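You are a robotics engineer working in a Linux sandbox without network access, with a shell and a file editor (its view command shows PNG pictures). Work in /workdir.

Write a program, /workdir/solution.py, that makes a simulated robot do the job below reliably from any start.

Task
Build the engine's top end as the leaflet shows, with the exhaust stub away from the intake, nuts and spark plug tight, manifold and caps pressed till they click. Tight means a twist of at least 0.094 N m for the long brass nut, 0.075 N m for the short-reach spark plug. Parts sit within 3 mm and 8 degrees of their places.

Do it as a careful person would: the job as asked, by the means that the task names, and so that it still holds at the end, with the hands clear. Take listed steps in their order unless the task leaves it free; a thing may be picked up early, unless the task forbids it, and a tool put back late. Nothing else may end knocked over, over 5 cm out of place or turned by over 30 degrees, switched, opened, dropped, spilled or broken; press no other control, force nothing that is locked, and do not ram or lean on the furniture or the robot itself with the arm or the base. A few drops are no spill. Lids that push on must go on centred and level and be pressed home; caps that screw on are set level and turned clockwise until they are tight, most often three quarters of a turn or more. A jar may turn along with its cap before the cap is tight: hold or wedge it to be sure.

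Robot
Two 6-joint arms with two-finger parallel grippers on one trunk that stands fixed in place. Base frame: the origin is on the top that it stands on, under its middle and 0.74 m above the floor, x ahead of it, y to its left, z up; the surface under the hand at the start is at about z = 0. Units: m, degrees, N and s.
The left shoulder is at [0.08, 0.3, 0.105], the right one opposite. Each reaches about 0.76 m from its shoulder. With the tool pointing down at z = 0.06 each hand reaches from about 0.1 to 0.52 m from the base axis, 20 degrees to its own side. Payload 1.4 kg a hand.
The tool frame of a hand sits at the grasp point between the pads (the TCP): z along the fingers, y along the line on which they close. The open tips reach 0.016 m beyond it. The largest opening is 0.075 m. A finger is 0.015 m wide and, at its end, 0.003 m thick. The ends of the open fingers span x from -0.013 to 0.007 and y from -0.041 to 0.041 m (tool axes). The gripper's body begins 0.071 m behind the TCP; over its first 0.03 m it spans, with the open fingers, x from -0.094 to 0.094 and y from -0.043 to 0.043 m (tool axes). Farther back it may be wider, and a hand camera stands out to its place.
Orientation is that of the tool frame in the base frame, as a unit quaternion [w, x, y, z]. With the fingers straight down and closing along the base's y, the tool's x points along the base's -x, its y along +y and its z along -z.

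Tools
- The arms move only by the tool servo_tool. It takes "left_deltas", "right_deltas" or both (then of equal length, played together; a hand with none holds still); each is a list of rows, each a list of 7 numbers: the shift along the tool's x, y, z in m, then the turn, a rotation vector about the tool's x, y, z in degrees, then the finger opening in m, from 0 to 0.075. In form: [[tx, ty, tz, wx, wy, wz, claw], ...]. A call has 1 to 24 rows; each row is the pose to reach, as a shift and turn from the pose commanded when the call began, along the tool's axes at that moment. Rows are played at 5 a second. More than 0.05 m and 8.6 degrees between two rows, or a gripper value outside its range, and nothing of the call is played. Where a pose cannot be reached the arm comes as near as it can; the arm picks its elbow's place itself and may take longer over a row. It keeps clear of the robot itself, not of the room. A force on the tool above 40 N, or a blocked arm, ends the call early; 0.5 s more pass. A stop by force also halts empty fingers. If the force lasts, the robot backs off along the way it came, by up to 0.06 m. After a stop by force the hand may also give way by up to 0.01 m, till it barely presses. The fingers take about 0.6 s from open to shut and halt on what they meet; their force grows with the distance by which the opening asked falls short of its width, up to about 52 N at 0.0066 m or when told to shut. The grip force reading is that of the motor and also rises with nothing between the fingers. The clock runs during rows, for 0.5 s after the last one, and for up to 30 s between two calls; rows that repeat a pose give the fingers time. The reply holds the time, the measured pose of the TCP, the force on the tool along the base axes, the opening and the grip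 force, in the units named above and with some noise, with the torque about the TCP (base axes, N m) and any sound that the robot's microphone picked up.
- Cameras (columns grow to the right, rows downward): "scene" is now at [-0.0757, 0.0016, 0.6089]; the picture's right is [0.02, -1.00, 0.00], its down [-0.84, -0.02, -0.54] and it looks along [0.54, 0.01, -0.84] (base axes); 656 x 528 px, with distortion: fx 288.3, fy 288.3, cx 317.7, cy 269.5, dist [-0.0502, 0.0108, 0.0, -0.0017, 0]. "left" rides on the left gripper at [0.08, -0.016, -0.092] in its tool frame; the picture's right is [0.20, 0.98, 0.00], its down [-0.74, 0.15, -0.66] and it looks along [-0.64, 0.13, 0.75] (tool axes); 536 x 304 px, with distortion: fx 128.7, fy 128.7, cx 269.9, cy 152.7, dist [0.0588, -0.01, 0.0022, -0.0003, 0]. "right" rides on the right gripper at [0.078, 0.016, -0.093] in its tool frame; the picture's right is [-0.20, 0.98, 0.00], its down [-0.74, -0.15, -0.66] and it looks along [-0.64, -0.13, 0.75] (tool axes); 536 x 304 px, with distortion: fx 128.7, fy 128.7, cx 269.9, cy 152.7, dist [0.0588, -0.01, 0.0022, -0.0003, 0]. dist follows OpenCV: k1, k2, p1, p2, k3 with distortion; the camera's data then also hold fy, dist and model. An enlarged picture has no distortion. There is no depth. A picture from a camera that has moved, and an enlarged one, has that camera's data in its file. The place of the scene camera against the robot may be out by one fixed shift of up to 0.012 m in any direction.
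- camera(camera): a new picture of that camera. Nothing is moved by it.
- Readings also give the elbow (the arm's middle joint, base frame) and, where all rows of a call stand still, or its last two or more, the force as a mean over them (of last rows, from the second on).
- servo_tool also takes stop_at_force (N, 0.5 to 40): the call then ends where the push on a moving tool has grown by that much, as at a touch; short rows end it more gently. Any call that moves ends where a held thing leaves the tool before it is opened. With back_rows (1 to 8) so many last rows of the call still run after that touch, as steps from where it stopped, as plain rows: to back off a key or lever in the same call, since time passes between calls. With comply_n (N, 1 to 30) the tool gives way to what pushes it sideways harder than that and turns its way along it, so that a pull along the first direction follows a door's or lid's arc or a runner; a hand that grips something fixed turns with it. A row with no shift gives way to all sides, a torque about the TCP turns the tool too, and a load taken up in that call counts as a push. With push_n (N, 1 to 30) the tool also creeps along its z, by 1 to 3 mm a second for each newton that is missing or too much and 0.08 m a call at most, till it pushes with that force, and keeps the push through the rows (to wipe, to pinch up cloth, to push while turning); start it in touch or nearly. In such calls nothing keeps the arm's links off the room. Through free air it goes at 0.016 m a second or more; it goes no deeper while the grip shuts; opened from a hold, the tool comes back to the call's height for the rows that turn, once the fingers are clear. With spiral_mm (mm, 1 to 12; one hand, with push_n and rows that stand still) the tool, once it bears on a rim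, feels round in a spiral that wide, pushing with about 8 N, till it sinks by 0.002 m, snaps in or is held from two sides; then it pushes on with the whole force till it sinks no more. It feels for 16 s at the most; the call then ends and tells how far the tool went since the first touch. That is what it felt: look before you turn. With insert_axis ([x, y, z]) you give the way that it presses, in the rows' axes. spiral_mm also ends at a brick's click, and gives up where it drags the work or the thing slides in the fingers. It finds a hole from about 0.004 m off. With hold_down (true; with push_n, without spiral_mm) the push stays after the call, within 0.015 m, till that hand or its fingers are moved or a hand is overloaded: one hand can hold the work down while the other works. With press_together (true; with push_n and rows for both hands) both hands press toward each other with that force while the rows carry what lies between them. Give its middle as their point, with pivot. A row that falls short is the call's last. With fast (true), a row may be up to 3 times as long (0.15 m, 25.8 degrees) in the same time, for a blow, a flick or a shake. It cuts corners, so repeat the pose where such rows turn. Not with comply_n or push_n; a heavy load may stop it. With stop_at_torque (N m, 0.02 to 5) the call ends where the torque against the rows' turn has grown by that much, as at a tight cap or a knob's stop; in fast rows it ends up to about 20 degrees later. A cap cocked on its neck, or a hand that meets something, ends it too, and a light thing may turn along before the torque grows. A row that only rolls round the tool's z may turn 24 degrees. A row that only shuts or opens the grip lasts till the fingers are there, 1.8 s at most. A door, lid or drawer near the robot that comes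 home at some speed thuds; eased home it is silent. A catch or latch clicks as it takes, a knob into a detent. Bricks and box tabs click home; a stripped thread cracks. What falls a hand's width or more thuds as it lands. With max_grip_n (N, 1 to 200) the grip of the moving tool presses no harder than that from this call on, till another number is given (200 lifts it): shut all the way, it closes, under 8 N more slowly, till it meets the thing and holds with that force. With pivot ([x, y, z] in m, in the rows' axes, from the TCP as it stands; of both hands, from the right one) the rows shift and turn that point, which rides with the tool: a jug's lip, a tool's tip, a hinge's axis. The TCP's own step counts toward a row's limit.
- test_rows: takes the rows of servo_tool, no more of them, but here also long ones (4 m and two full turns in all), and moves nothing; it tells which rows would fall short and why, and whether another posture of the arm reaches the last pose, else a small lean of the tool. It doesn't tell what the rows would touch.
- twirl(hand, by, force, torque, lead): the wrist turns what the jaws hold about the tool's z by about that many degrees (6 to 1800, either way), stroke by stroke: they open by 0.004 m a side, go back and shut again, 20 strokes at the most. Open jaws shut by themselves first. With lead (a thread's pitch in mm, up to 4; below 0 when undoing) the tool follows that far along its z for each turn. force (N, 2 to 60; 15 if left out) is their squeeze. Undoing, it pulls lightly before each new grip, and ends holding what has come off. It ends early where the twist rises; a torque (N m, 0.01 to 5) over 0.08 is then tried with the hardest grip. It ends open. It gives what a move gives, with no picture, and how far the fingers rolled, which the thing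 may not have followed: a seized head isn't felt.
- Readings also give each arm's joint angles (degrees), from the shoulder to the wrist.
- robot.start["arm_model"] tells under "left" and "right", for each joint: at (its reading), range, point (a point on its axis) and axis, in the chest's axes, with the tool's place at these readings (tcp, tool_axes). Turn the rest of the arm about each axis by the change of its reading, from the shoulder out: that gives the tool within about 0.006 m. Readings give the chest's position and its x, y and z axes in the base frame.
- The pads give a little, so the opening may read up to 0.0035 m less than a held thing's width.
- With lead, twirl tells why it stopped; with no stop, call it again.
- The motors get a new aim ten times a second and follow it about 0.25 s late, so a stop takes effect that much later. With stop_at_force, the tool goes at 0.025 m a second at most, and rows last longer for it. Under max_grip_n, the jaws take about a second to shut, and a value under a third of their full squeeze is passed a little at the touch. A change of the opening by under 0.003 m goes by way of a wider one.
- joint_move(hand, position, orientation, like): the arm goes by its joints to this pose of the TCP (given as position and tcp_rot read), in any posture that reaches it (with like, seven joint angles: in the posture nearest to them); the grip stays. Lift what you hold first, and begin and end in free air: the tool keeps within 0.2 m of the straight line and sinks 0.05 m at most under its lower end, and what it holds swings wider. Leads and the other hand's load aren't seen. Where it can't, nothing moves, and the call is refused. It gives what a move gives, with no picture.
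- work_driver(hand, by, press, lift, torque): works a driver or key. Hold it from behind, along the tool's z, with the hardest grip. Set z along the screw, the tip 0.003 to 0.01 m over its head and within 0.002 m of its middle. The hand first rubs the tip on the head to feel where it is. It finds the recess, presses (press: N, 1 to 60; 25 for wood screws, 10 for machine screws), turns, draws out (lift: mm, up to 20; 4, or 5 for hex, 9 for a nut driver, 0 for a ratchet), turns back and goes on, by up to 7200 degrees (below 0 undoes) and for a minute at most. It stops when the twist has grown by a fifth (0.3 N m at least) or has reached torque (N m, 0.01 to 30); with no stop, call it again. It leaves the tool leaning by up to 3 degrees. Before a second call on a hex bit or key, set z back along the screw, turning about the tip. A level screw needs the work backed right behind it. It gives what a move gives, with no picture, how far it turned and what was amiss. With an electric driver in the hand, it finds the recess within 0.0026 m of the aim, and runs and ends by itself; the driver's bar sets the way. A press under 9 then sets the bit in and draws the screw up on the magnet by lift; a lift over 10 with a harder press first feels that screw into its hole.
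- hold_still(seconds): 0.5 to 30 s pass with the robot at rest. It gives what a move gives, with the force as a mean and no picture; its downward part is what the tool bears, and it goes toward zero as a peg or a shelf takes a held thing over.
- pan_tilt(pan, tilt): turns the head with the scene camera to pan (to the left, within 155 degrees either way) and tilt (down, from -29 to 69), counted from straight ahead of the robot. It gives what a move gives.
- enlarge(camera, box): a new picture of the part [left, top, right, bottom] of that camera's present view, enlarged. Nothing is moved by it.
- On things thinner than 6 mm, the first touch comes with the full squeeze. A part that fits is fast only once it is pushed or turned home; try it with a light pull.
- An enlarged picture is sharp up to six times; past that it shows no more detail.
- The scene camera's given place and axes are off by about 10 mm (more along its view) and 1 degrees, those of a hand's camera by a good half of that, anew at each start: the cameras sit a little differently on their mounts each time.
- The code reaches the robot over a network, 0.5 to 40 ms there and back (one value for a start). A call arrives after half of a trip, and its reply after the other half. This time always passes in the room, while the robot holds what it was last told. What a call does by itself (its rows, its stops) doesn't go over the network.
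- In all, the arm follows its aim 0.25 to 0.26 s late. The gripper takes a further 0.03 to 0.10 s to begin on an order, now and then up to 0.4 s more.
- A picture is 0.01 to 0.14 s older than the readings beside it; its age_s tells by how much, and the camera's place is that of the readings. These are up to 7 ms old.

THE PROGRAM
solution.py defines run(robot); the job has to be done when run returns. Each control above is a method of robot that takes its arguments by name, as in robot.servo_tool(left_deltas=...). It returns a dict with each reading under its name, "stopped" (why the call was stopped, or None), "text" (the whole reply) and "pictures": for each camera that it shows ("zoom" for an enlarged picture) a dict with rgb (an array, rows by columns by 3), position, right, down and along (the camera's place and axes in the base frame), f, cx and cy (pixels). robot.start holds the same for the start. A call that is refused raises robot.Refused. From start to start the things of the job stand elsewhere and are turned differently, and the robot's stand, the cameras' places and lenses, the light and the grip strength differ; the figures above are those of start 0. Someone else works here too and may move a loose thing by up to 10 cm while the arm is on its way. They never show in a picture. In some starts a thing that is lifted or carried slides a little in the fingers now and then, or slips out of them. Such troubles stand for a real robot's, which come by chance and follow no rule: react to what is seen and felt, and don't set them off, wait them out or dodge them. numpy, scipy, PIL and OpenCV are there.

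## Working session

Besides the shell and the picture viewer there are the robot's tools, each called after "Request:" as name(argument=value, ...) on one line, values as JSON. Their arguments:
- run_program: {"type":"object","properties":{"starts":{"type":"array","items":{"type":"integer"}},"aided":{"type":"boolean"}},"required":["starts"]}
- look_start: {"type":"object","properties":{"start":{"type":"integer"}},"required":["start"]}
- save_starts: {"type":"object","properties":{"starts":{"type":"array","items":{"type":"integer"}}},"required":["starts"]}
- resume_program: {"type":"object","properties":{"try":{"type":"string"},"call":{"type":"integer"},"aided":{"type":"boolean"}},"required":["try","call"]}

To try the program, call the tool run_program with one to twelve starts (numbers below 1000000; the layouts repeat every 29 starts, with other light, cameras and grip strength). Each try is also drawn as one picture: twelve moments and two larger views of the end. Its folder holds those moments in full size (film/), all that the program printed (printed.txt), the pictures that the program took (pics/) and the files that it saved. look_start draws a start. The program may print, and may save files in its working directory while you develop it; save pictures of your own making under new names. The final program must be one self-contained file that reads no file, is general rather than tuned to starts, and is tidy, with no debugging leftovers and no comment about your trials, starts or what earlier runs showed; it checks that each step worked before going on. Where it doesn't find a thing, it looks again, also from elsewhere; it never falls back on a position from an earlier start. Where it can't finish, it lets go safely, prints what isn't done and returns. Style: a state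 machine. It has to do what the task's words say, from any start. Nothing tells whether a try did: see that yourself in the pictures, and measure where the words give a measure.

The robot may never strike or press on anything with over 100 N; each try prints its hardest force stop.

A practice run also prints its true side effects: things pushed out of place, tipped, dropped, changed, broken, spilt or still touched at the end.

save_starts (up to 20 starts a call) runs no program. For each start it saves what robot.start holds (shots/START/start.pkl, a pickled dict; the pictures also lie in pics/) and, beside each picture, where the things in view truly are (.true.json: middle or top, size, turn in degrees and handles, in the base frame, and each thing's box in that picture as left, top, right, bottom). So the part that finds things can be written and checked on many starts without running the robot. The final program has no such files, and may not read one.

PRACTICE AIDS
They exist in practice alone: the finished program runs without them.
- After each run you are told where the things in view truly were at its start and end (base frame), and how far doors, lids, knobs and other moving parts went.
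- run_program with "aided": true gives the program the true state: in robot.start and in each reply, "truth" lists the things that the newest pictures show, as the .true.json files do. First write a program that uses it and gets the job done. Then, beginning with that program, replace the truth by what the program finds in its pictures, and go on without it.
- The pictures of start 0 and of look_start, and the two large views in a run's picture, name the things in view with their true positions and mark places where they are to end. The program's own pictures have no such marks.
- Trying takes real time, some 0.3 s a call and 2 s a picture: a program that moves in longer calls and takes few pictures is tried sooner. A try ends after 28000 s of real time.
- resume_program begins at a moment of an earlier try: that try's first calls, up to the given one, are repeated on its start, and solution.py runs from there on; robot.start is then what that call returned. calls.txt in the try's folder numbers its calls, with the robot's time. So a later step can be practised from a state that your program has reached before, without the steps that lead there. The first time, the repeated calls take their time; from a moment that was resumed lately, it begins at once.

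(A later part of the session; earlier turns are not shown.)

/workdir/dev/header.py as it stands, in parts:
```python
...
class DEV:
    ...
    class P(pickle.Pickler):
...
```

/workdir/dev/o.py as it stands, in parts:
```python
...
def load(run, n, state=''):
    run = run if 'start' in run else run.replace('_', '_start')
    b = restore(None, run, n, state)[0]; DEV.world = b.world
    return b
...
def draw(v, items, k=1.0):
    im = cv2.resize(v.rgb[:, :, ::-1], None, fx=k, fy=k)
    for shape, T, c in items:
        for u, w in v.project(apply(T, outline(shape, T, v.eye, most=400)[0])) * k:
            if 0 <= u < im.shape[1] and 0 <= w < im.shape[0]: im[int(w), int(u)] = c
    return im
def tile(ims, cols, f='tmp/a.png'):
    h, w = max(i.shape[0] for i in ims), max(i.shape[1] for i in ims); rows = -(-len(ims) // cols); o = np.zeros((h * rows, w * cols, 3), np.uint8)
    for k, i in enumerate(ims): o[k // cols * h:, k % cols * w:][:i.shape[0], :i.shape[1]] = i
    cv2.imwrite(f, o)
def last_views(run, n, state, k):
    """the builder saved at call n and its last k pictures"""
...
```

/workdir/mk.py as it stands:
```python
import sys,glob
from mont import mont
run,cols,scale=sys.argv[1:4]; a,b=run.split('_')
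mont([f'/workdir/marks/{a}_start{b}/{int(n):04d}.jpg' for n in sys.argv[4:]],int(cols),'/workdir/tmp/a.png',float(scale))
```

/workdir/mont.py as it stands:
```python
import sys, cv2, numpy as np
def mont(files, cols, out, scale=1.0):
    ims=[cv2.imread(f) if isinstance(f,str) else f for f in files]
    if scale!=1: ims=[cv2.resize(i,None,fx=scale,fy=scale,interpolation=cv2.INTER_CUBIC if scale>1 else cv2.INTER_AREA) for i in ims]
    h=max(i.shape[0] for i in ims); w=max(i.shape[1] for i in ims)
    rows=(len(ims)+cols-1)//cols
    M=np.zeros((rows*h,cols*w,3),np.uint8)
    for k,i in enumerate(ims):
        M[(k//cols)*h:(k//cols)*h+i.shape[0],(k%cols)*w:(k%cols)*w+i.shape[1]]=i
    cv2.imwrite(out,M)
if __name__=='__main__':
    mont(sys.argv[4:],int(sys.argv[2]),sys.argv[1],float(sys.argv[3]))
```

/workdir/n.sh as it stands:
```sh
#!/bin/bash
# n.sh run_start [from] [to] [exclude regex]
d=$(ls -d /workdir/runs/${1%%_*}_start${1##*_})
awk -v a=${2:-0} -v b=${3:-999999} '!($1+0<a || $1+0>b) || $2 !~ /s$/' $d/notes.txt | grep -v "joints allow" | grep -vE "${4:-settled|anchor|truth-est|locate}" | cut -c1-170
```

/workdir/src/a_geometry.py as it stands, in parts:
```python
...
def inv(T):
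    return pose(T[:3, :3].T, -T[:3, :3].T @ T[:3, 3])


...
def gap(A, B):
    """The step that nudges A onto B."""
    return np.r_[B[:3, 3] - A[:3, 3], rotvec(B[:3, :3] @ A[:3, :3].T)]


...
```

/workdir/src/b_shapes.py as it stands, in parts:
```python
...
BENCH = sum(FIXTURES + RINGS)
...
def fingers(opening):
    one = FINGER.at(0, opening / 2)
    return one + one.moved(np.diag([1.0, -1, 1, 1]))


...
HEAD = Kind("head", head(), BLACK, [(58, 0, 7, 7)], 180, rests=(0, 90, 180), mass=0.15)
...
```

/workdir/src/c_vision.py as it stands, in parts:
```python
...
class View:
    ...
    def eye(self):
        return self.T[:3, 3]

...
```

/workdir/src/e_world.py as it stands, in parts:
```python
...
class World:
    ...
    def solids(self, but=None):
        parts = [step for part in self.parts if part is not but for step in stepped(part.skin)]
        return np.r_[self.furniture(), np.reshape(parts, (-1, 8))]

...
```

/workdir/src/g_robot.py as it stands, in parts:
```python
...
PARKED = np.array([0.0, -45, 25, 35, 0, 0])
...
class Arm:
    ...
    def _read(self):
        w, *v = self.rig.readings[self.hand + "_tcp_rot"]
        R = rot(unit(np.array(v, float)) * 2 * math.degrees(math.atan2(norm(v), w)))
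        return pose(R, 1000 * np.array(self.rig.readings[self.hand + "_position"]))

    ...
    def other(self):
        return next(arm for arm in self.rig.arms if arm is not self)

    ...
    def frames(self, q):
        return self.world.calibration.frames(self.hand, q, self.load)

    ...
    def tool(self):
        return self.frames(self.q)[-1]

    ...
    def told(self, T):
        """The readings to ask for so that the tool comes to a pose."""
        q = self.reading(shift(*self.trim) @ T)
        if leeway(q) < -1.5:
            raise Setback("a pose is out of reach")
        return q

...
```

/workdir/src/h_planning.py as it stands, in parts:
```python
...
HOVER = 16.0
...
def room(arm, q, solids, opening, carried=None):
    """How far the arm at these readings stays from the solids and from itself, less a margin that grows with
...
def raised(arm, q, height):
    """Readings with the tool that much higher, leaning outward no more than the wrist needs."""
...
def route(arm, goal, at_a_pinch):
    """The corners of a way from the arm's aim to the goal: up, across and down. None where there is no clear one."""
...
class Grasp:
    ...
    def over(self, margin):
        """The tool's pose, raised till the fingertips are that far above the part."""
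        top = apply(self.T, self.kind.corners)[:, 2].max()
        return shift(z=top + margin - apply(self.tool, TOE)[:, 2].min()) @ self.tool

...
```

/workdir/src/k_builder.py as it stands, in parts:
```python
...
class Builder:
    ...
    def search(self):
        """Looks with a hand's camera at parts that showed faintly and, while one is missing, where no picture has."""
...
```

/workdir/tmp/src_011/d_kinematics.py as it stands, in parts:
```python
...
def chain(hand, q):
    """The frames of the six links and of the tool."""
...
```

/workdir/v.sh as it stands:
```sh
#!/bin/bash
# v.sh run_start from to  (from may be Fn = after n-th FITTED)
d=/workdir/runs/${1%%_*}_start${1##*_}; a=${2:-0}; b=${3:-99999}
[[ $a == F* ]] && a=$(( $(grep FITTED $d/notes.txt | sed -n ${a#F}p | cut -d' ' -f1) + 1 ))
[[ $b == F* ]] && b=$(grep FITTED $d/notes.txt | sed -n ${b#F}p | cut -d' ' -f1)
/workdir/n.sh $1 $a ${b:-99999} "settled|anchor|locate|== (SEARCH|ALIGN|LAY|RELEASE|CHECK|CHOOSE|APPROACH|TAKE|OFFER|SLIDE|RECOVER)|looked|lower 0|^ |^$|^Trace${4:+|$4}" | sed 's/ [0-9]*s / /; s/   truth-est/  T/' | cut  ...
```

```bash
cd /workdir && for a in "5 330 372" "11 355 445" "7 355 410" "15 545 640" "6 352 412"; do set -- $a; echo "--- $1"; ./v.sh 017_$1 $2 $3 "placing|inspect|peck|stir|released|!!|found|looked" | grep -v Timeout | awk '/plan/{p=$0; next} /closed|SETBACK/{if(p)print p; p=""} {print}' | sed -E 's/ (shallow|slide|spare|lift|bite|tips) / \1/g; s/washer //; s/ None//; s/unrest.*//; s/yaw.*//' | cut -c1-118 | head -24; done
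```

```text
--- 5
333 check 0.58 [0.53 0.26 0.69] [-0.30 0.31 0.86 -1.05 -2.17 0.12] home 0.51
333   T [-0.03 0.33 -0.17] z [166.0 169.0] tilt 0 
333 FITTED washer
335 refind 0.55 [0.42 0.01 0.16] z 9.14 tilt 0.09 
335   T [-0.77 0.30 0.55] z [9.00 12.0] tilt 0 
335 plan 11.12 left -20 spare14 shallow0 slide2 lift1.9 bite0.4 tips1.6 True [23.0 310.4 10.6]
339 closed 0.00 [-3.53 -1.76 1.19 -0.16 0.83 0.26]
339 SETBACK the fingers missed the part
343 refind 0.57 [-0.23 -0.50 -0.15] z 8.97 tilt 0.17 
343   T [-0.53 -0.20 0.70] z [9.00 12.0] tilt 0 
343 plan 15.71 left -20 spare9 shallow0 slide2 lift2.0 bite0.2 tips1.4 True [22.7 309.9 10.5]
348 closed 0.00 [-1.00 -0.86 2.59 -0.82 -0.44 -0.11]
348 SETBACK the fingers missed the part
352 refind 0.59 [0.24 -2.62 0.07] z 9.05 tilt 0.10 
352   T [-0.75 0.42 0.63] z [9.00 12.0] tilt 0 
352 plan 13.63 left -20 spare14 shallow0 slide2 lift1.9 bite0.3 tips2.1 True [23.0 307.3 10.6]
357 closed 0.00 [-0.47 0.71 2.26 0.41 -0.17 -0.15]
357 SETBACK the fingers missed the part
361 refind 0.54 [-1.50 5.38 -0.01] z 9.04 tilt 0.11 
361   T [-0.25 0.04 0.64] z [9.00 12.0] tilt 0 
361 plan 11.25 left -10 spare14 shallow0 slide2 lift2.0 bite1.2 tips2.6 True [21.5 312.6 10.6]
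365 closed 13.30 [-1.99 -1.45 -0.16 -0.30 0.30 0.35]
372   T [0.70 0.66 -0.78] z [190.0 195.0] tilt 7 
--- 11
356 check 0.54 [0.54 0.24 0.60] [-0.03 0.30 0.83 -2.39 -2.71 0.28] home 0.54
356   T [0.78 0.33 -0.16] z [166.0 169.0] tilt 0 
356 FITTED washer
358 refind 0.50 [0.87 -0.10 0.12] z 9.10 tilt 0.10 
358   T [-0.42 0.27 0.55] z [9.00 12.0] tilt 0 
358 plan 9.04 left -20 spare14 shallow0 slide2 lift1.9 bite0.3 tips2.2 True [22.0 195.4 10.6]
362 closed 0.00 [-3.05 -0.53 1.75 0.02 0.52 -0.22]
362 SETBACK the fingers missed the part
364 SETBACK a pose is out of reach
369 refind 0.50 [1.03 1.08 0.18] z 9.27 tilt 0.19 
369   T [-0.44 0.19 0.36] z [9.00 12.0] tilt 0 
369 plan 20.32 left -20 spare5.5 shallow0 slide2 lift1.7 bite0.5 tips0.9 True [23.0 196.5 10.8]
373 closed 0.00 [-1.02 -2.63 2.43 -0.60 0.12 -0.04]
373 SETBACK the fingers missed the part
375 SETBACK a pose is out of reach
379 refind 0.47 [-0.46 5.19 -0.15] z 9.13 tilt 0.09 
379   T [-0.99 0.01 0.51] z [9.00 12.0] tilt 0 
379 plan 12.51 left -15 spare14 shallow0 slide2 lift1.9 bite0.8 tips1.9 True [22.5 201.7 10.6]
385 closed 0.00 [-5.56 -0.25 1.19 0.17 0.71 0.07]
385 SETBACK the fingers missed the part
389 refind 0.53 [0.86 0.82 -0.04] z 9.09 tilt 0.12 
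389   T [-0.86 0.19 0.55] z [9.00 12.0] tilt 0 
389 plan 16.82 left -20 spare14 shallow0 slide2 lift1.9 bite0.3 tips1.6 True [23.4 202.5 10.6]
393 closed 0.00 [-3.72 0.26 1.86 -0.09 0.77 -0.14]
--- 7
358 check 0.61 [0.65 0.46 0.70] [0.19 -0.23 0.21 0.89 -2.84 0.04] home 0.61
358   T [-0.56 0.71 0.22] z [166.0 169.0] tilt 0 
358 FITTED washer
360 refind 0.61 [0.42 -0.06 0.15] z 9.14 tilt 0.12 
360   T [-0.39 -0.07 0.28] z [9.00 12.0] tilt 0 
360 plan 13.41 left -20 spare9 shallow0 slide2 lift1.9 bite0.4 tips1.3 True [22.8 260.5 10.7]
365 SETBACK stopped in row 1 (left hand): the force on the tool passed its limit at 40 N (the readings are from after 
369 refind 0.61 [-0.57 -0.91 0.06] z 9.21 tilt 0.09 
369   T [0.19 -0.18 0.22] z [9.00 12.0] tilt 0 
371 refind 0.58 [0.40 0.29 0.14] z 9.34 tilt 0.15 
371   T [-0.21 -0.47 0.08] z [9.00 12.0] tilt 0 
371 plan 10.26 left -15 spare14 shallow0 slide2 lift1.7 bite1.0 tips2.0 True [22.7 259.9 10.9]
375 closed 0.00 [-3.03 -1.18 2.21 -0.30 0.72 0.15]
375 SETBACK the fingers missed the part
379 refind 0.59 [0.54 1.74 -0.28] z 9.05 tilt 0.18 
379   T [-0.76 -0.21 0.36] z [9.00 12.0] tilt 0 
379 plan 14.77 left -20 spare14 shallow0 slide2 lift2.0 bite0.3 tips1.8 True [23.2 261.7 10.6]
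383 closed 0.00 [-3.60 -1.13 2.52 -0.28 0.79 0.03]
383 SETBACK the fingers missed the part
387 refind 0.62 [-0.70 1.54 0.09] z 9.15 tilt 0.09 
387   T [-0.04 0.25 0.26] z [9.00 12.0] tilt 0 
389 refind 0.58 [0.23 0.27 0.12] z 9.26 tilt 0.16 
389   T [-0.26 -0.02 0.13] z [9.00 12.0] tilt 0 
389 plan 16.12 left -20 spare14 shallow0 slide2 lift1.8 bite0.5 tips2.1 True [22.7 263.5 10.8]
--- 15
546 check 0.60 [0.59 0.36 0.68] [0.29 -0.46 0.46 0.26 -3.00 -0.04] home 0.60
546   T [-0.79 0.76 0.47] z [166.0 169.0] tilt 0 
546 FITTED washer
548 refind 0.61 [0.19 -0.39 0.14] z 9.12 tilt 0.09 
548   T [-0.14 -0.55 0.81] z [9.00 12.0] tilt 0 
548 plan 10.18 left -20 spare14 shallow0 slide2 lift1.9 bite0.4 tips2.3 True [22.7 216.8 10.6]
553 closed 0.00 [-2.21 1.39 1.62 0.01 0.13 -0.28]
553 SETBACK the fingers missed the part
558 refind 0.71 [0.24 -2.33 -0.17] z 8.95 tilt 0.09 
558   T [-0.40 -0.22 0.99] z [9.00 12.0] tilt 0 
558 plan 12.84 right 10 spare14 shallow0 slide-2 lift2.1 bite1.0 tips2.5 True [23.0 214.5 10.5]
564 closed 0.00 [-2.46 -8.75 0.92 -1.96 1.15 -0.30]
564 SETBACK the fingers missed the part
568 refind 0.69 [-1.62 10.4 -0.01] z 8.94 tilt 0.03 
568   T [1.24 -0.66 1.00] z [9.00 12.0] tilt 0 
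571 refind 0.61 [1.13 -0.53 0.28] z 9.23 tilt 0.04 
571   T [0.11 -0.13 0.72] z [9.00 12.0] tilt 0 
574 refind 0.71 [-1.10 0.61 -0.43] z 8.80 tilt 0.03 
574   T [1.21 -0.74 1.15] z [9.00 12.0] tilt 0 
574 plan 16.73 right 15 spare14 shallow0 slide-1 lift2.3 bite1.0 tips2.0 True [21.4 225.0 10.3]
580 closed 0.00 [-1.64 -1.43 0.64 -0.16 0.37 -0.05]
580 SETBACK the fingers missed the part
582 SETBACK a pose is out of reach
588 refind 0.63 [1.45 -0.13 0.43] z 9.22 tilt 0.12 
--- 6
353 check 0.62 [0.67 0.24 0.61] [0.47 -0.12 0.56 -1.22 -3.68 0.06] home 0.62
353   T [0.43 0.57 -0.02] z [166.0 169.0] tilt 0 
353 FITTED washer
355 refind 0.39 [1.55 -0.26 -0.14] z 8.86 tilt 0.04 
355   T [-1.94 -0.39 0.67] z [9.00 12.0] tilt 0 
355 plan 6.15 left -20 spare14 shallow0 slide1 lift2.1 bite1.0 tips2.6 True [19.6 268.9 10.4]
360 closed 0.00 [-3.39 0.25 1.50 0.05 0.52 0.02]
360 SETBACK the fingers missed the part
362 == SURVEY washer
378 refind 0.58 [-0.03 -0.41 0.12] z 17.11 tilt 0.08 
378   T [-0.57 0.15 0.43] z [17.0 20.0] tilt 0 
378 plan 3.66 left -20 spare14 shallow0 slide0 lift-6.1 bite2.2 tips4.7 False [35.1 190.4 18.6]
382 closed 13.60 [-0.53 -0.21 -0.58 -0.22 -0.21 0.07]
391   T [-0.34 0.20 -0.54] z [184.0 188.0] tilt 5 
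393 == ENTER washer
399 check 0.60 [0.64 0.25 0.65] [-0.16 -0.45 0.42 -1.61 -3.59 -0.05] home 0.60
399   T [-0.14 0.95 0.12] z [166.0 169.0] tilt 0 
399 FITTED washer
401 refind 0.47 [3.95 2.44 0.21] z 9.07 tilt 0.06 
401   T [-1.12 0.22 0.45] z [9.00 12.0] tilt 0 
401 plan 13.35 left -20 spare14 shallow0 slide2 lift1.9 bite0.3 tips1.3 True [23.6 271.3 10.6]
406 closed 0.00 [-1.03 3.40 3.28 0.99 0.12 0.19]
406 SETBACK the fingers missed the part
410 refind 0.44 [-0.33 -1.77 -0.11] z 8.96 tilt 0.02 
```

```bash
cd /workdir && cat > dev/ws.py <<'E'
import re,glob,sys
rows=[]
for f in sorted(glob.glob('/workdir/runs/%s_start*/notes.txt'%sys.argv[1])):
    kind=plan=tr=None
    for l in open(f):
        if '== ' in l: kind=l.split(None,4)[-1].strip()
        if 'truth-est' in l: tr=re.findall(r'\[(.*?)\]',l)[0]
        if ' plan ' in l: plan=l
        if ' closed ' in l and kind=='washer':
            m=re.search(r'plan \S+ (\w+) (\S+) spare (\S+) shallow (\S+) slide (\S+) lift (\S+) bite (\S+) tips (\S+) (\w+) \[(.*?)\]',plan); c=re.search(r'closed (\S+) \[(.*?)\]',l)
            x=float(m.group(10).split()[0])+float(tr.split()[0])
            if m.group(9)=='True': rows.append((round(x,1),m.group(1)[0],m.group(2),'sl'+m.group(5),'b'+m.group(7),'t'+m.group(8),c.group(1),' '.join(c.group(2).split()[:3])))
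for r in sorted(rows): print(*r)
E
python3 dev/ws.py '01[57]'
```

```text
Traceback (most recent call last):
  File "/workdir/dev/ws.py", line 11, in <module>
    x=float(m.group(10).split()[0])+float(tr.split()[0])
            ^^^^^^^
AttributeError: 'NoneType' object has no attribute 'group'
```

```bash
cd /workdir && python3 dev/ws.py '017' | pr -2 -t -w 130; awk '$1>=335 && $1<=340' runs/017_start5/log.txt | cut -c1-130; awk '$1>=361 && $1<=365' runs/017_start7/log.txt | cut -c1-130; ls marks/017_start5 | grep jpg | awk -F. '$1>=335 && $1<=362' | tr '\n' ' '; python3 mk.py 017_5 2 0.6 335 343
```

```text
-0.7 l -10 sl0 b2.1 t8.2 13.70 -0.38 -0.81 -0.15		 22.4 l -50 sl2 b0.2 t2.1 12.70 -0.20 -0.92 0.22
4.4 l -20 sl0 b1.5 t9.3 12.70 -0.90 0.01 1.11			 22.5 l -15 sl2 b1.0 t2.0 0.00 -3.03 -1.18 2.21
17.7 l -20 sl1 b1.0 t2.6 0.00 -3.39 0.25 1.50			 22.5 l -20 sl2 b0.3 t1.3 0.00 -1.03 3.40 3.28
17.8 l 10 sl1 b1.5 t2.2 13.00 2.65 0.01 0.38			 22.5 l -20 sl2 b0.3 t1.6 0.00 -3.72 0.26 1.86
18.4 l -10 sl2 b1.3 t3.6 12.90 -3.19 -0.70 -0.09		 22.6 l -20 sl2 b0.2 t0.8 0.00 -1.04 -3.69 2.82
19.5 l -15 sl2 b0.8 t3.5 13.20 0.96 0.80 0.44			 22.6 l -20 sl2 b0.3 t1.1 0.00 -1.19 -0.55 3.24
20.4 l -10 sl2 b1.3 t2.6 13.70 -2.50 1.87 -0.12			 22.6 l -20 sl2 b0.3 t1.6 0.00 -3.84 0.48 0.61
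21.2 l -10 sl2 b1.2 t2.6 13.30 -1.99 -1.45 -0.16		 22.6 l -20 sl2 b0.3 t1.8 0.00 -3.33 0.95 1.19
21.4 l -45 sl1 b1.4 t0.8 12.60 -1.85 -0.83 1.14			 22.6 l -20 sl2 b0.4 t2.3 0.00 -2.21 1.39 1.62
21.5 l -15 sl2 b0.8 t1.9 0.00 -5.56 -0.25 1.19			 22.6 l -20 sl2 b0.5 t0.9 0.00 -1.02 -2.63 2.43
21.6 l -20 sl2 b0.3 t2.2 0.00 -3.05 -0.53 1.75			 22.6 l -20 sl2 b0.5 t1.5 0.00 -0.03 0.44 2.14
22.2 l -20 sl2 b0.2 t1.4 0.00 -1.00 -0.86 2.59			 22.6 r 10 sl-2 b1.0 t2.5 0.00 -2.46 -8.75 0.92
22.2 l -20 sl2 b0.3 t2.1 0.00 -0.47 0.71 2.26			 22.6 r 15 sl-1 b1.0 t2.0 0.00 -1.64 -1.43 0.64
22.2 l -20 sl2 b0.4 t1.6 0.00 -3.53 -1.76 1.19			 22.7 l -45 sl1 b1.7 t0.5 0.00 -0.09 0.67 3.11
22.4 l -20 sl2 b0.3 t1.8 0.00 -3.60 -1.13 2.52			 22.7 r -50 sl1 b1.6 t1.6 12.70 -2.94 -0.20 -1.16
22.4 l -20 sl2 b0.5 t2.1 0.00 0.66 -4.58 3.18			 120.8 l -15 sl0 b2.0 t40.0 13.40 -3.54 0.51 -0.66
336 539s servo_tool left 3 {} [326.4 428.1 42.8] F [2.80 1.20 0.60] M [0.00 0.08 0.02] w 28.90 0.00 wall 928 cpu 183
337 540s servo_tool left 2 {} [326.6 428.8 39.7] F [0.50 -0.80 0.60] M [0.01 0.08 0.04] w 28.90 0.00 wall 928 cpu 183
338 540s servo_tool left 1 {} [323.8 426.4 35.8] F [-0.10 0.80 7.10] M [-0.32 0.13 -0.02] w 28.90 0.00 wall 929 cpu 183
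339 542s servo_tool left 2 {'max_grip_n': 200} [323.3 426.6 37.8] F [-1.00 0.30 5.70] M [-0.01 0.05 -0.02] w 0.00 42.00 wall 930 c
340 543s servo_tool left 2 {'max_grip_n': 200} [320.7 422.6 35.8] F [-1.60 -0.70 5.60] M [0.01 0.03 -0.01] w 28.90 0.00 wall 931 c
361 506s servo_tool left 1 {} [327.3 364.7 29.0] F [0.40 -0.20 1.00] M [0.01 0.06 0.03] w 24.30 0.10 wall 911 cpu 130
362 507s servo_tool left 2 {} [327.4 364.6 22.3] F [-0.20 0.00 2.20] M [-0.01 0.07 0.06] w 24.30 0.20 wall 911 cpu 130
363 508s servo_tool left 1 {} [326.6 364.4 21.4] F [0.80 -0.20 8.50] M [-0.02 0.05 0.00] w 24.30 0.00 wall 912 cpu 130
364 509s servo_tool left 2 {'max_grip_n': 200} [326.0 361.7 25.0] F [3.30 0.60 1.50] M [-0.03 -0.08 0.05] w 0.00 36.60 wall 912 cp
365 510s joint_move right 0 {'hand': 'left', 'position': [0.32600000000000007, 0.3617, 0.02499999999999997], 'orientation': [0.136
0335.jpg 0343.jpg 0352.jpg 0361.jpg 
```

View /workdir/tmp/a.png

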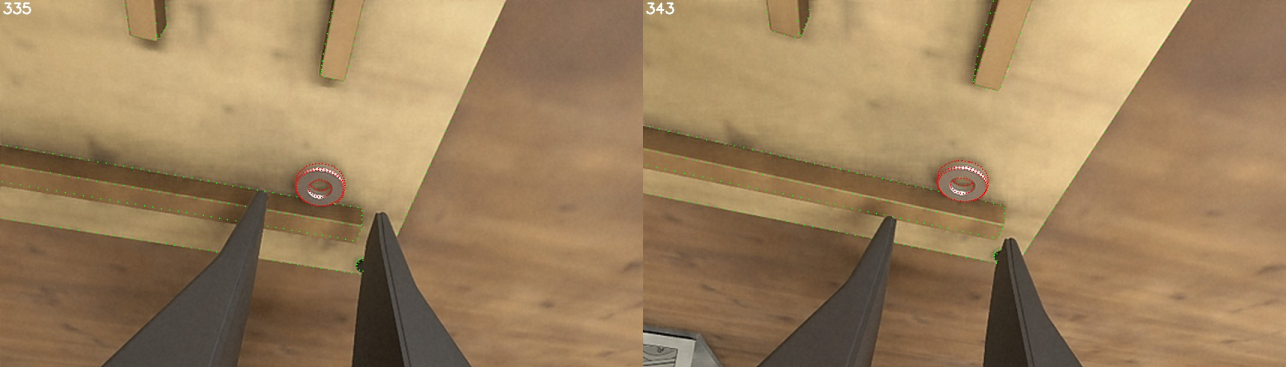

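```bash
cd /workdir && ./v.sh 017_15 626 F10 "refind|plan" | grep -v Timeout| tail -16; echo; ./v.sh 017_13 200 330 | grep -v Timeout | head -24; grep -E "found head [0-9]|refind head [0-9]" runs/017_start13/notes.txt | head -5; echo; ./v.sh 017_14 715 737 | grep -v Timeout | head
```

```text
629   T [1.28 -0.51 1.13] z [9.00 12.0] tilt 0 yaw -77.00
632   T [1.36 -0.06 0.57] z [9.00 12.0] tilt 0 yaw -77.00
638 closed 12.70 [-2.94 -0.20 -1.16 -0.54 1.37 0.70]
640 placing 3.33 45.00 2 (0, 0)
647 inspect 0.34 [0.00 0.20 0.37] [5.31 0.37 -5.17 0.19 2.08 -0.21]
647   T [4.21 4.14 -0.41] z [186.0 190.0] tilt 3 yaw -20.00
647 placing 2.86 45.00 2 (0, 0)
650 == ENTER washer
651 peck [2.40 1.72 11.7 0.24 0.04 0.02] sunk 0.27
652 stir [3.29 0.34 6.07 -0.19 0.43 0.16] sunk 5.93
653 released [1.94 1.82 2.69 -0.18 0.42 0.36]
658 check washer 0.31 [0.28 0.12 0.37] [-0.20 -0.06 -0.22 -3.45 1.61 -0.07] home 0.31
658   T [7.52 6.21 1.18] z [166.0 169.0] tilt 0 yaw -20.00
658 FITTED washer

204 check head gasket 0.66 [0.73 0.62 0.73] [-0.12 0.06 0.57 -0.08 -0.28 -0.52] home 0.66
204   T [-0.12 0.69 0.11] z [141.0 142.0] tilt 0 yaw -90.00
204 FITTED head gasket
204 plan 0.73 right -15 spare 14 shallow 0 slide 0 lift -0.0 bite 5.2 tips 38.8 True [110.4 129.5 11.9] None
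207 refind head 0.27 [25.9 15.4 -0.22] z -0.31 tilt 0.16 unrest 0.31
207   T [-26.5 -15.1 0.47] z [0.00 24.0] tilt 0 yaw -151.00
207 SETBACK the part isn't where it was seen
207 == SURVEY head
320 found head 0.70 [110.3 129.6 11.8] 28.70 0.07
320 plan 0.73 right -15 spare 14 shallow 0 slide 0 lift 0.1 bite 5.1 tips 38.8 True [110.3 129.6 11.8] None
323 refind head 0.28 [20.0 13.6 0.01] z -0.10 tilt 179.86 unrest 0.10
323   T [-20.7 -13.5 0.43] z [0.00 24.0] tilt 0 yaw -151.00
323 SETBACK the part isn't where it was seen
323 == SURVEY head
32 14s found head 0.77 [110.4 129.5 11.9] 28.66 0.04
207 272s refind head 0.27 [25.9 15.4 -0.22] z -0.31 tilt 0.16 unrest 0.31
320 523s found head 0.70 [110.3 129.6 11.8] 28.70 0.07
323 533s refind head 0.28 [20.0 13.6 0.01] z -0.10 tilt 179.86 unrest 0.10

719 closed 19.90 [-0.20 -1.13 -2.68 -0.25 -0.26 0.06]
721 placing 0.25 0.00 0 (0, 0)
728 inspect 0.60 [0.56 0.00 0.64] [-0.19 -0.53 0.46 1.44 -0.56 -64.7]
728   T [-0.67 0.44 0.54] z [87.0 122.0] tilt 0 yaw 164.00
728 placing inf 0.00 0.00 (0, 0)
728 == SET_DOWN reed valve
734 plan 0.18 left -5 spare 14 shallow 0 slide 0 lift -27.2 bite 5.7 tips 40.0 False [-133.6 -42.9 19.2] None
737 refind reed valve 0.64 [-11.6 -8.68 -8.99] z -1.61 tilt 55.82 unrest 1.61
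737   T [-1.06 0.95 1.09] z [-12.0 35.0] tilt 54 yaw -61.00
737 plan 2.40 left 40 spare 14 shallow 0 slide 0 lift -11.0 bite 5.1 tips 34.9 False [-145.2 -51.6 10.2] None
```

```bash
cd /workdir && cat mk.py | head -20; python3 - <<'E'
import cv2,numpy as np
fs=['017_start15/0647','017_start15/0658','017_start13/0207','017_start14/0737']
ims=[cv2.resize(cv2.imread('marks/%s.jpg'%f),(590,335),interpolation=cv2.INTER_AREA) for f in fs]
cv2.imwrite('tmp/a.png',np.vstack([np.hstack(ims[:2]),np.hstack(ims[2:])]))
E
./v.sh 017_14 712 718 | head -8; grep "found reed" runs/017_start14/notes.txt; cat runs/017_start*/notes.txt | grep -E " (check|inspect) " | awk '{k=$3=="check"?$4:"insp"; for(i=4;i<7;i++) if($i~/^0\.[0-9]+$/){print k,$i; break}}' | sort | awk '{a[$1]=a[$1]" "$2; n[$1]++} END{for(k in a) print k,n[k],substr(a[k],1,70)}'
```

```text
import sys,glob
from mont import mont
run,cols,scale=sys.argv[1:4]; a,b=run.split('_')
mont([f'/workdir/marks/{a}_start{b}/{int(n):04d}.jpg' for n in sys.argv[4:]],int(cols),'/workdir/tmp/a.png',float(scale))
713 refind reed valve 0.78 [-0.37 0.88 0.07] z -0.37 tilt 0.07 unrest 0.37
713   T [-0.15 0.02 1.17] z [0.00 35.0] tilt 0 yaw -79.00
713 plan 0.47 right 0 spare 14 shallow 0 slide 0 lift -25.6 bite 5.5 tips 40.0 False [151.9 -166.9 17.1] None
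32 15s found reed valve 0.63 [151.8 -167.1 17.5] 25.19 0.06
reed 3  0.61 0.66 0.68
washer 24  0.31 0.54 0.56 0.58 0.59 0.59 0.60 0.60 0.60 0.60 0.61 0.61 0.61 0.61
nut 21  0.55 0.58 0.61 0.61 0.62 0.62 0.62 0.63 0.63 0.64 0.66 0.66 0.67 0.67
dowel 16  0.35 0.37 0.41 0.43 0.44 0.44 0.45 0.45 0.45 0.45 0.47 0.48 0.48 0.49
base 9  0.63 0.66 0.67 0.68 0.69 0.70 0.71 0.72 0.74
spark 4  0.51 0.51 0.53 0.54
red 2  0.61 0.65
cylinder 8  0.66 0.68 0.68 0.68 0.70 0.72 0.73 0.75
insp 225  0.34 0.35 0.37 0.41 0.43 0.45 0.46 0.47 0.47 0.48 0.48 0.48 0.48 0.48
suppressor 4  0.63 0.68 0.77 0.79
manifold 4  0.67 0.68 0.68 0.69
head 14  0.57 0.58 0.59 0.60 0.60 0.63 0.63 0.64 0.64 0.66 0.66 0.69 0.71 0.71
```

View /workdir/tmp/a.png

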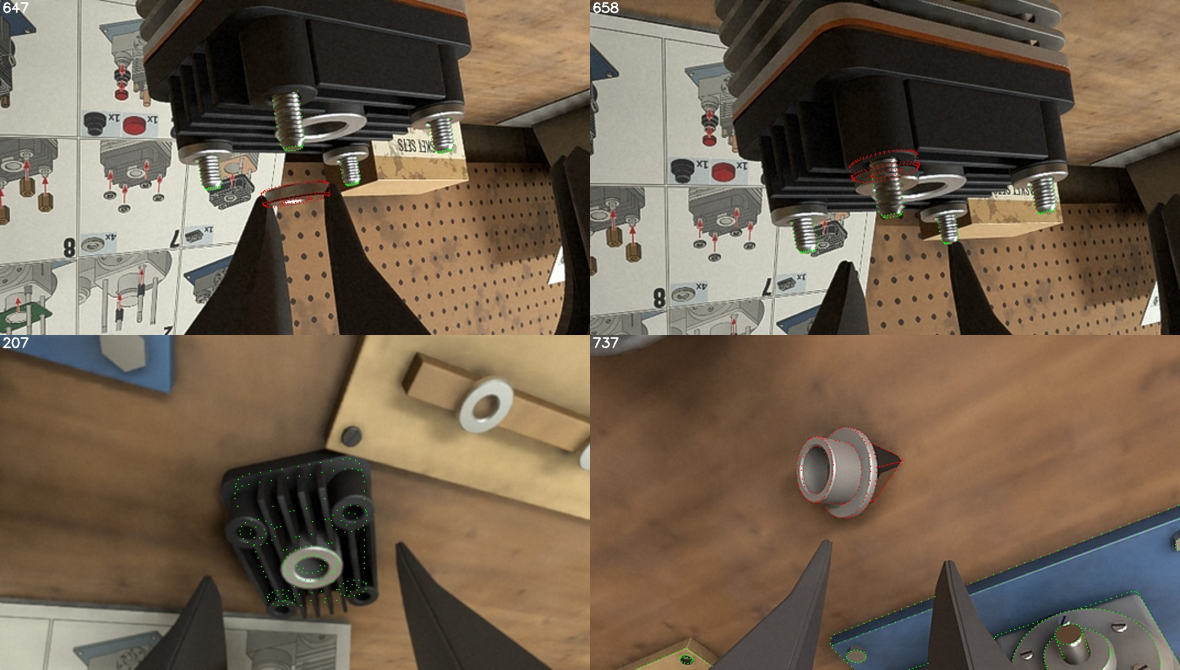

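```bash
cd /workdir && awk '$1>=204 && $1<=209 || $1>=320 && $1<=324' runs/017_start13/log.txt | cut -c1-110; grep -E "^(207|323) " runs/017_start13/notes.txt | grep anchor; cat > dev/t.py <<'E'
exec(open('/workdir/dev/o.py').read())
for n in (207,323):
    b,vs=last_views('017_13',n,'RECOVER',1); a=b.arm
    print(a.q,a.aim,a.sent, chain(a.hand,a.q)[-1][:3,3])
b=load('017_14',737,'APPROACH'); a=b.arm; W=b.world; g=a.told(b.grasp.over(HOVER)); S=W.solids()
print(a.hand,a.aim,g,a.other.aim,a.other.watching,room(a,a.aim,S,a.opening),room(a,g,S,a.opening),a.opening)
for q in (a.aim,g): print([None if r is None else int(room(a,r,S,a.opening)) for r in (raised(a,q,h) for h in (25,55,90,130,170,210,250))])
E
python3 dev/t.py; for f in $(ls runs/017_start13/pics/*zoom.json | head -400); do python3 -c "import json;print(json.load(open('$f')).get('age_s'))"; done | sort -n | uniq -c | tr '\n' ' '
```

```text
205 267s servo_tool left 15 {} [324.3 299.1 326.4] F [0.80 -0.50 1.80] M [0.00 0.04 -0.02] w 65.30 0.10 wall 4
206 272s servo_tool right 19 {} [413.5 104.1 71.5] F [-6.90 -8.30 -1.20] M [0.10 -0.03 -0.04] w 72.00 0.10 wal
208 277s servo_tool right 19 {} [323.2 -300.0 326.5] F [1.20 2.10 4.10] M [-0.01 0.17 -0.06] w 72.00 0.20 wall
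321 529s servo_tool left 17 {} [322.9 298.9 325.8] F [0.20 0.30 0.90] M [-0.01 0.04 -0.06] w 0.00 42.10 wall 8
322 533s servo_tool right 19 {} [409.7 103.0 65.0] F [-6.00 -7.00 -2.50] M [0.04 -0.05 0.01] w 71.80 0.10 wall
324 538s servo_tool right 19 {} [324.3 -299.6 325.4] F [1.20 0.70 1.80] M [0.00 0.07 -0.01] w 71.80 0.00 wall 
207 272s anchor 0.20 95 [0.67 -0.28 0.22 -0.00 -0.07 0.02] surprise 1.16
323 533s anchor 0.14 109 [-0.08 0.05 -0.07 -0.01 0.00 0.04] surprise 0.40
[ 48.9  60.4 -64.3  73.2  -5.8  21.8] [ 48.7  61.6 -65.1  74.2  -5.7  21.7] [ 48.7  61.6 -65.1  74.2  -5.7  21.7] [413.2 104.1  71.8]
[ 49.   61.1 -64.4  74.   -5.6  21.5] [ 49.   61.7 -65.7  74.5  -5.7  21.6] [ 49.   61.7 -65.7  74.5  -5.7  21.6] [409.8 102.8  65.3]
left [-75.4  11.   13.5  60.8   3.9 -36.6] [ -82.8   13.5   11.6   72.    13.2 -112.7] [  0. -45.  25.  35.   0.   0.] False 20.64 12.963386535644531 34.6
[20, 20, 20, 20, 20, 20, 20]
[20, 20, 20, 10, 0, 0, -5]
      5 0.023       4 0.024      11 0.025       5 0.026       2 0.027       6 0.028       3 0.029       4 0.03       3 0.031       7 0.032       3 0.033       5 0.034       6 0.035       5 0.036       7 0.037       6 0.038       4 0.039       6 0.04       5 0.041       4 0.042       6 0.043       5 0.044      11 0.045       5 0.046       5 0.047       8 0.048       4 0.049       8 0.05      10 0.051       8 0.052       5 0.053       7 0.054       6 0.055       1 0.057 
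```

```bash
cd /workdir && cat > dev/t.py <<'E'
exec(open('/workdir/dev/o.py').read())
ims=[]
for n in (207,323):
    b,vs=last_views('017_13',n,'RECOVER',1); a=b.arm; v=vs[0]; p=b.world.mirages[-1]
    print(gap(v.read@inv(a.given_mount),a._read()), a.tool[:3,3], p.middle)
    ims.append(draw(v,[(BENCH,np.eye(4),(0,255,0)),(HEAD.shape,p.T,(0,0,255)),(fingers(a.opening),a.tool,(255,255,0))],1.2))
tile(ims,2)
E
python3 dev/t.py; awk '$1>=204 && $1<=209' runs/017_start13/calls.txt
```

```text
[ 0.3  0.  -0.3  0.   0.1 -0.1] [109.5 129.9  64.1] [110.4 129.5  11.9]
[-0.1  0.2 -0.3  0.2 -0.   0. ] [106.3 128.4  58. ] [110.3 129.6  11.8]
204 262.4 s enlarge
205 266.9 s servo_tool
206 271.5 s servo_tool
207 271.5 s enlarge
208 276.6 s servo_tool
209 276.6 s enlarge
```

View /workdir/tmp/a.png

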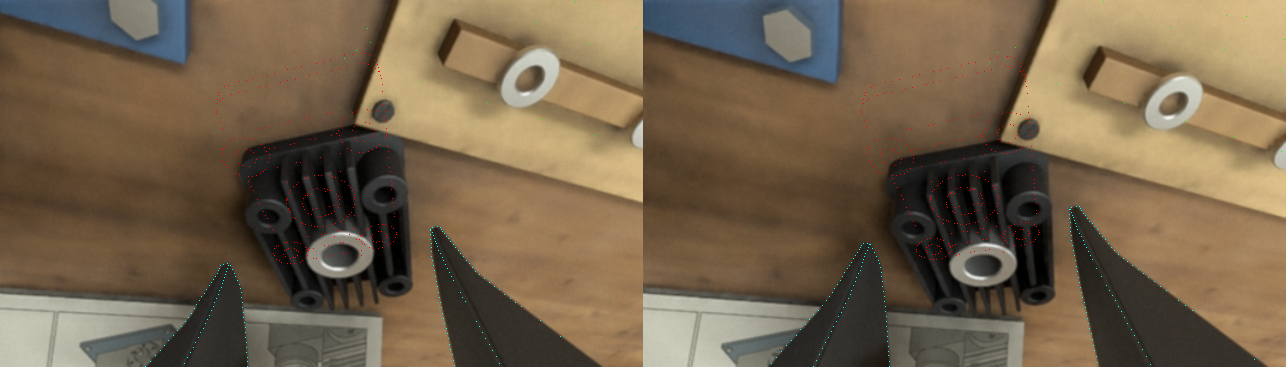

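```bash
cd /workdir && cat > dev/t.py <<'E'
exec(open('/workdir/dev/o.py').read())
b=load('017_13',204,'APPROACH'); a=b.arm; a.other.q=a.other.aim=PARKED; a.other.watching=False
g=a.told(b.grasp.over(HOVER)); c=route(a,g,True); P=a.rows(c,45.); S=b.world.solids()
for q in P[-7:]: print(q,a.frames(q)[-1][:3,3],'%.0f'%room(a,q,S,72))
E
python3 dev/t.py; grep anchor runs/017_start13/notes.txt | awk '$1>185 && $1<300' | awk '{print $1,$4,$5,$6,$7,$8,$9,$10,$11,$13}' | sed -n '1,8p;20,34p'; cat runs/017_start*/notes.txt | grep -B1 " refind " | grep anchor | awk '$4<0.42' | wc -l;  cat runs/017_start*/notes.txt | grep -B1 " refind " | grep anchor | awk '{print int($NF)}' | sort -n | uniq -c | tr '\n' ' '
```

```text
[ 38.5  31.9 -40.1  62.7   1.2   9.4] [134.7  48.9 190.8] 21
[ 43.6  36.2 -45.7  63.2  -2.3  15.6] [123.3  89.1 186.1] 21
[ 48.7  40.5 -51.3  63.6  -5.7  21.7] [107.1 129.1 180.4] 21
[ 48.7  45.8 -53.6  66.5  -5.7  21.7] [107.1 128.6 142.9] 21
[ 48.7  54.6 -63.5  73.6  -5.7  21.7] [107.4 128.3 110.4] 21
[ 48.7  56.7 -61.   72.   -5.7  21.7] [107.6 128.1  81.6] 21
[ 48.7  61.6 -65.1  74.2  -5.7  21.7] [107.8 128.1  57.8] 18
187 0.60 167 [-0.98 -0.90 -0.02 -0.07 0.03 -0.15] 2.84
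188 0.71 254 [-0.03 0.02 -0.07 0.00 -0.00 -0.00] 1.11
190 0.70 119 [0.48 0.12 -0.17 0.00 0.01 0.04] 2.71
202 0.72 327 [-0.03 0.02 -0.10 0.00 -0.01 -0.00] 1.15
204 0.65 355 [0.51 0.08 0.04 -0.10 -0.06 0.06] 1.56
207 0.20 95 [0.67 -0.28 0.22 -0.00 -0.07 0.02] 1.16
220 0.82 303 [-0.00 -0.10 0.11 0.00 0.01 0.01] 1.49
220 0.75 648 [-0.06 -0.05 0.01 0.00 0.00 0.01] 1.17
224 0.29 274 [0.64 0.13 1.31 -0.40 0.17 -0.20] 3.15
229 0.71 319 [-0.07 -0.42 -0.26 -0.09 -0.05 0.03] 0.89
232 0.68 434 [-0.12 -0.09 -0.21 -0.11 -0.18 0.22] 2.88
233 0.69 319 [-0.05 0.03 -0.07 -0.04 -0.02 0.00] 0.95
234 0.58 769 [0.38 0.01 -0.76 -0.09 0.14 -0.09] 3.51
236 0.78 249 [-1.00 -1.31 -0.64 -0.00 0.25 -0.06] 3.67
237 0.75 461 [-0.05 0.62 0.55 -0.24 0.04 0.00] 2.54
238 0.87 139 [0.03 0.08 -0.03 0.00 -0.00 0.02] 0.66
243 0.85 27 [0.11 0.12 0.09 -0.04 -0.09 -0.01] 0.76
245 0.57 361 [0.05 -0.41 0.16 -0.13 0.07 0.06] 1.21
249 0.80 371 [-0.47 -0.01 -0.10 -0.03 0.14 0.06] 1.24
255 0.76 236 [-0.02 -0.34 0.09 -0.06 0.06 -0.01] 1.26
256 0.73 347 [0.03 0.18 -0.58 0.06 0.08 0.03] 1.54
257 0.70 308 [0.01 -0.05 -0.08 0.00 0.01 -0.02] 0.54
269 0.64 447 [0.26 -0.71 0.03 0.00 0.07 -0.05] 1.46
3
     19 0      78 1      52 2       7 3       1 4 
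```

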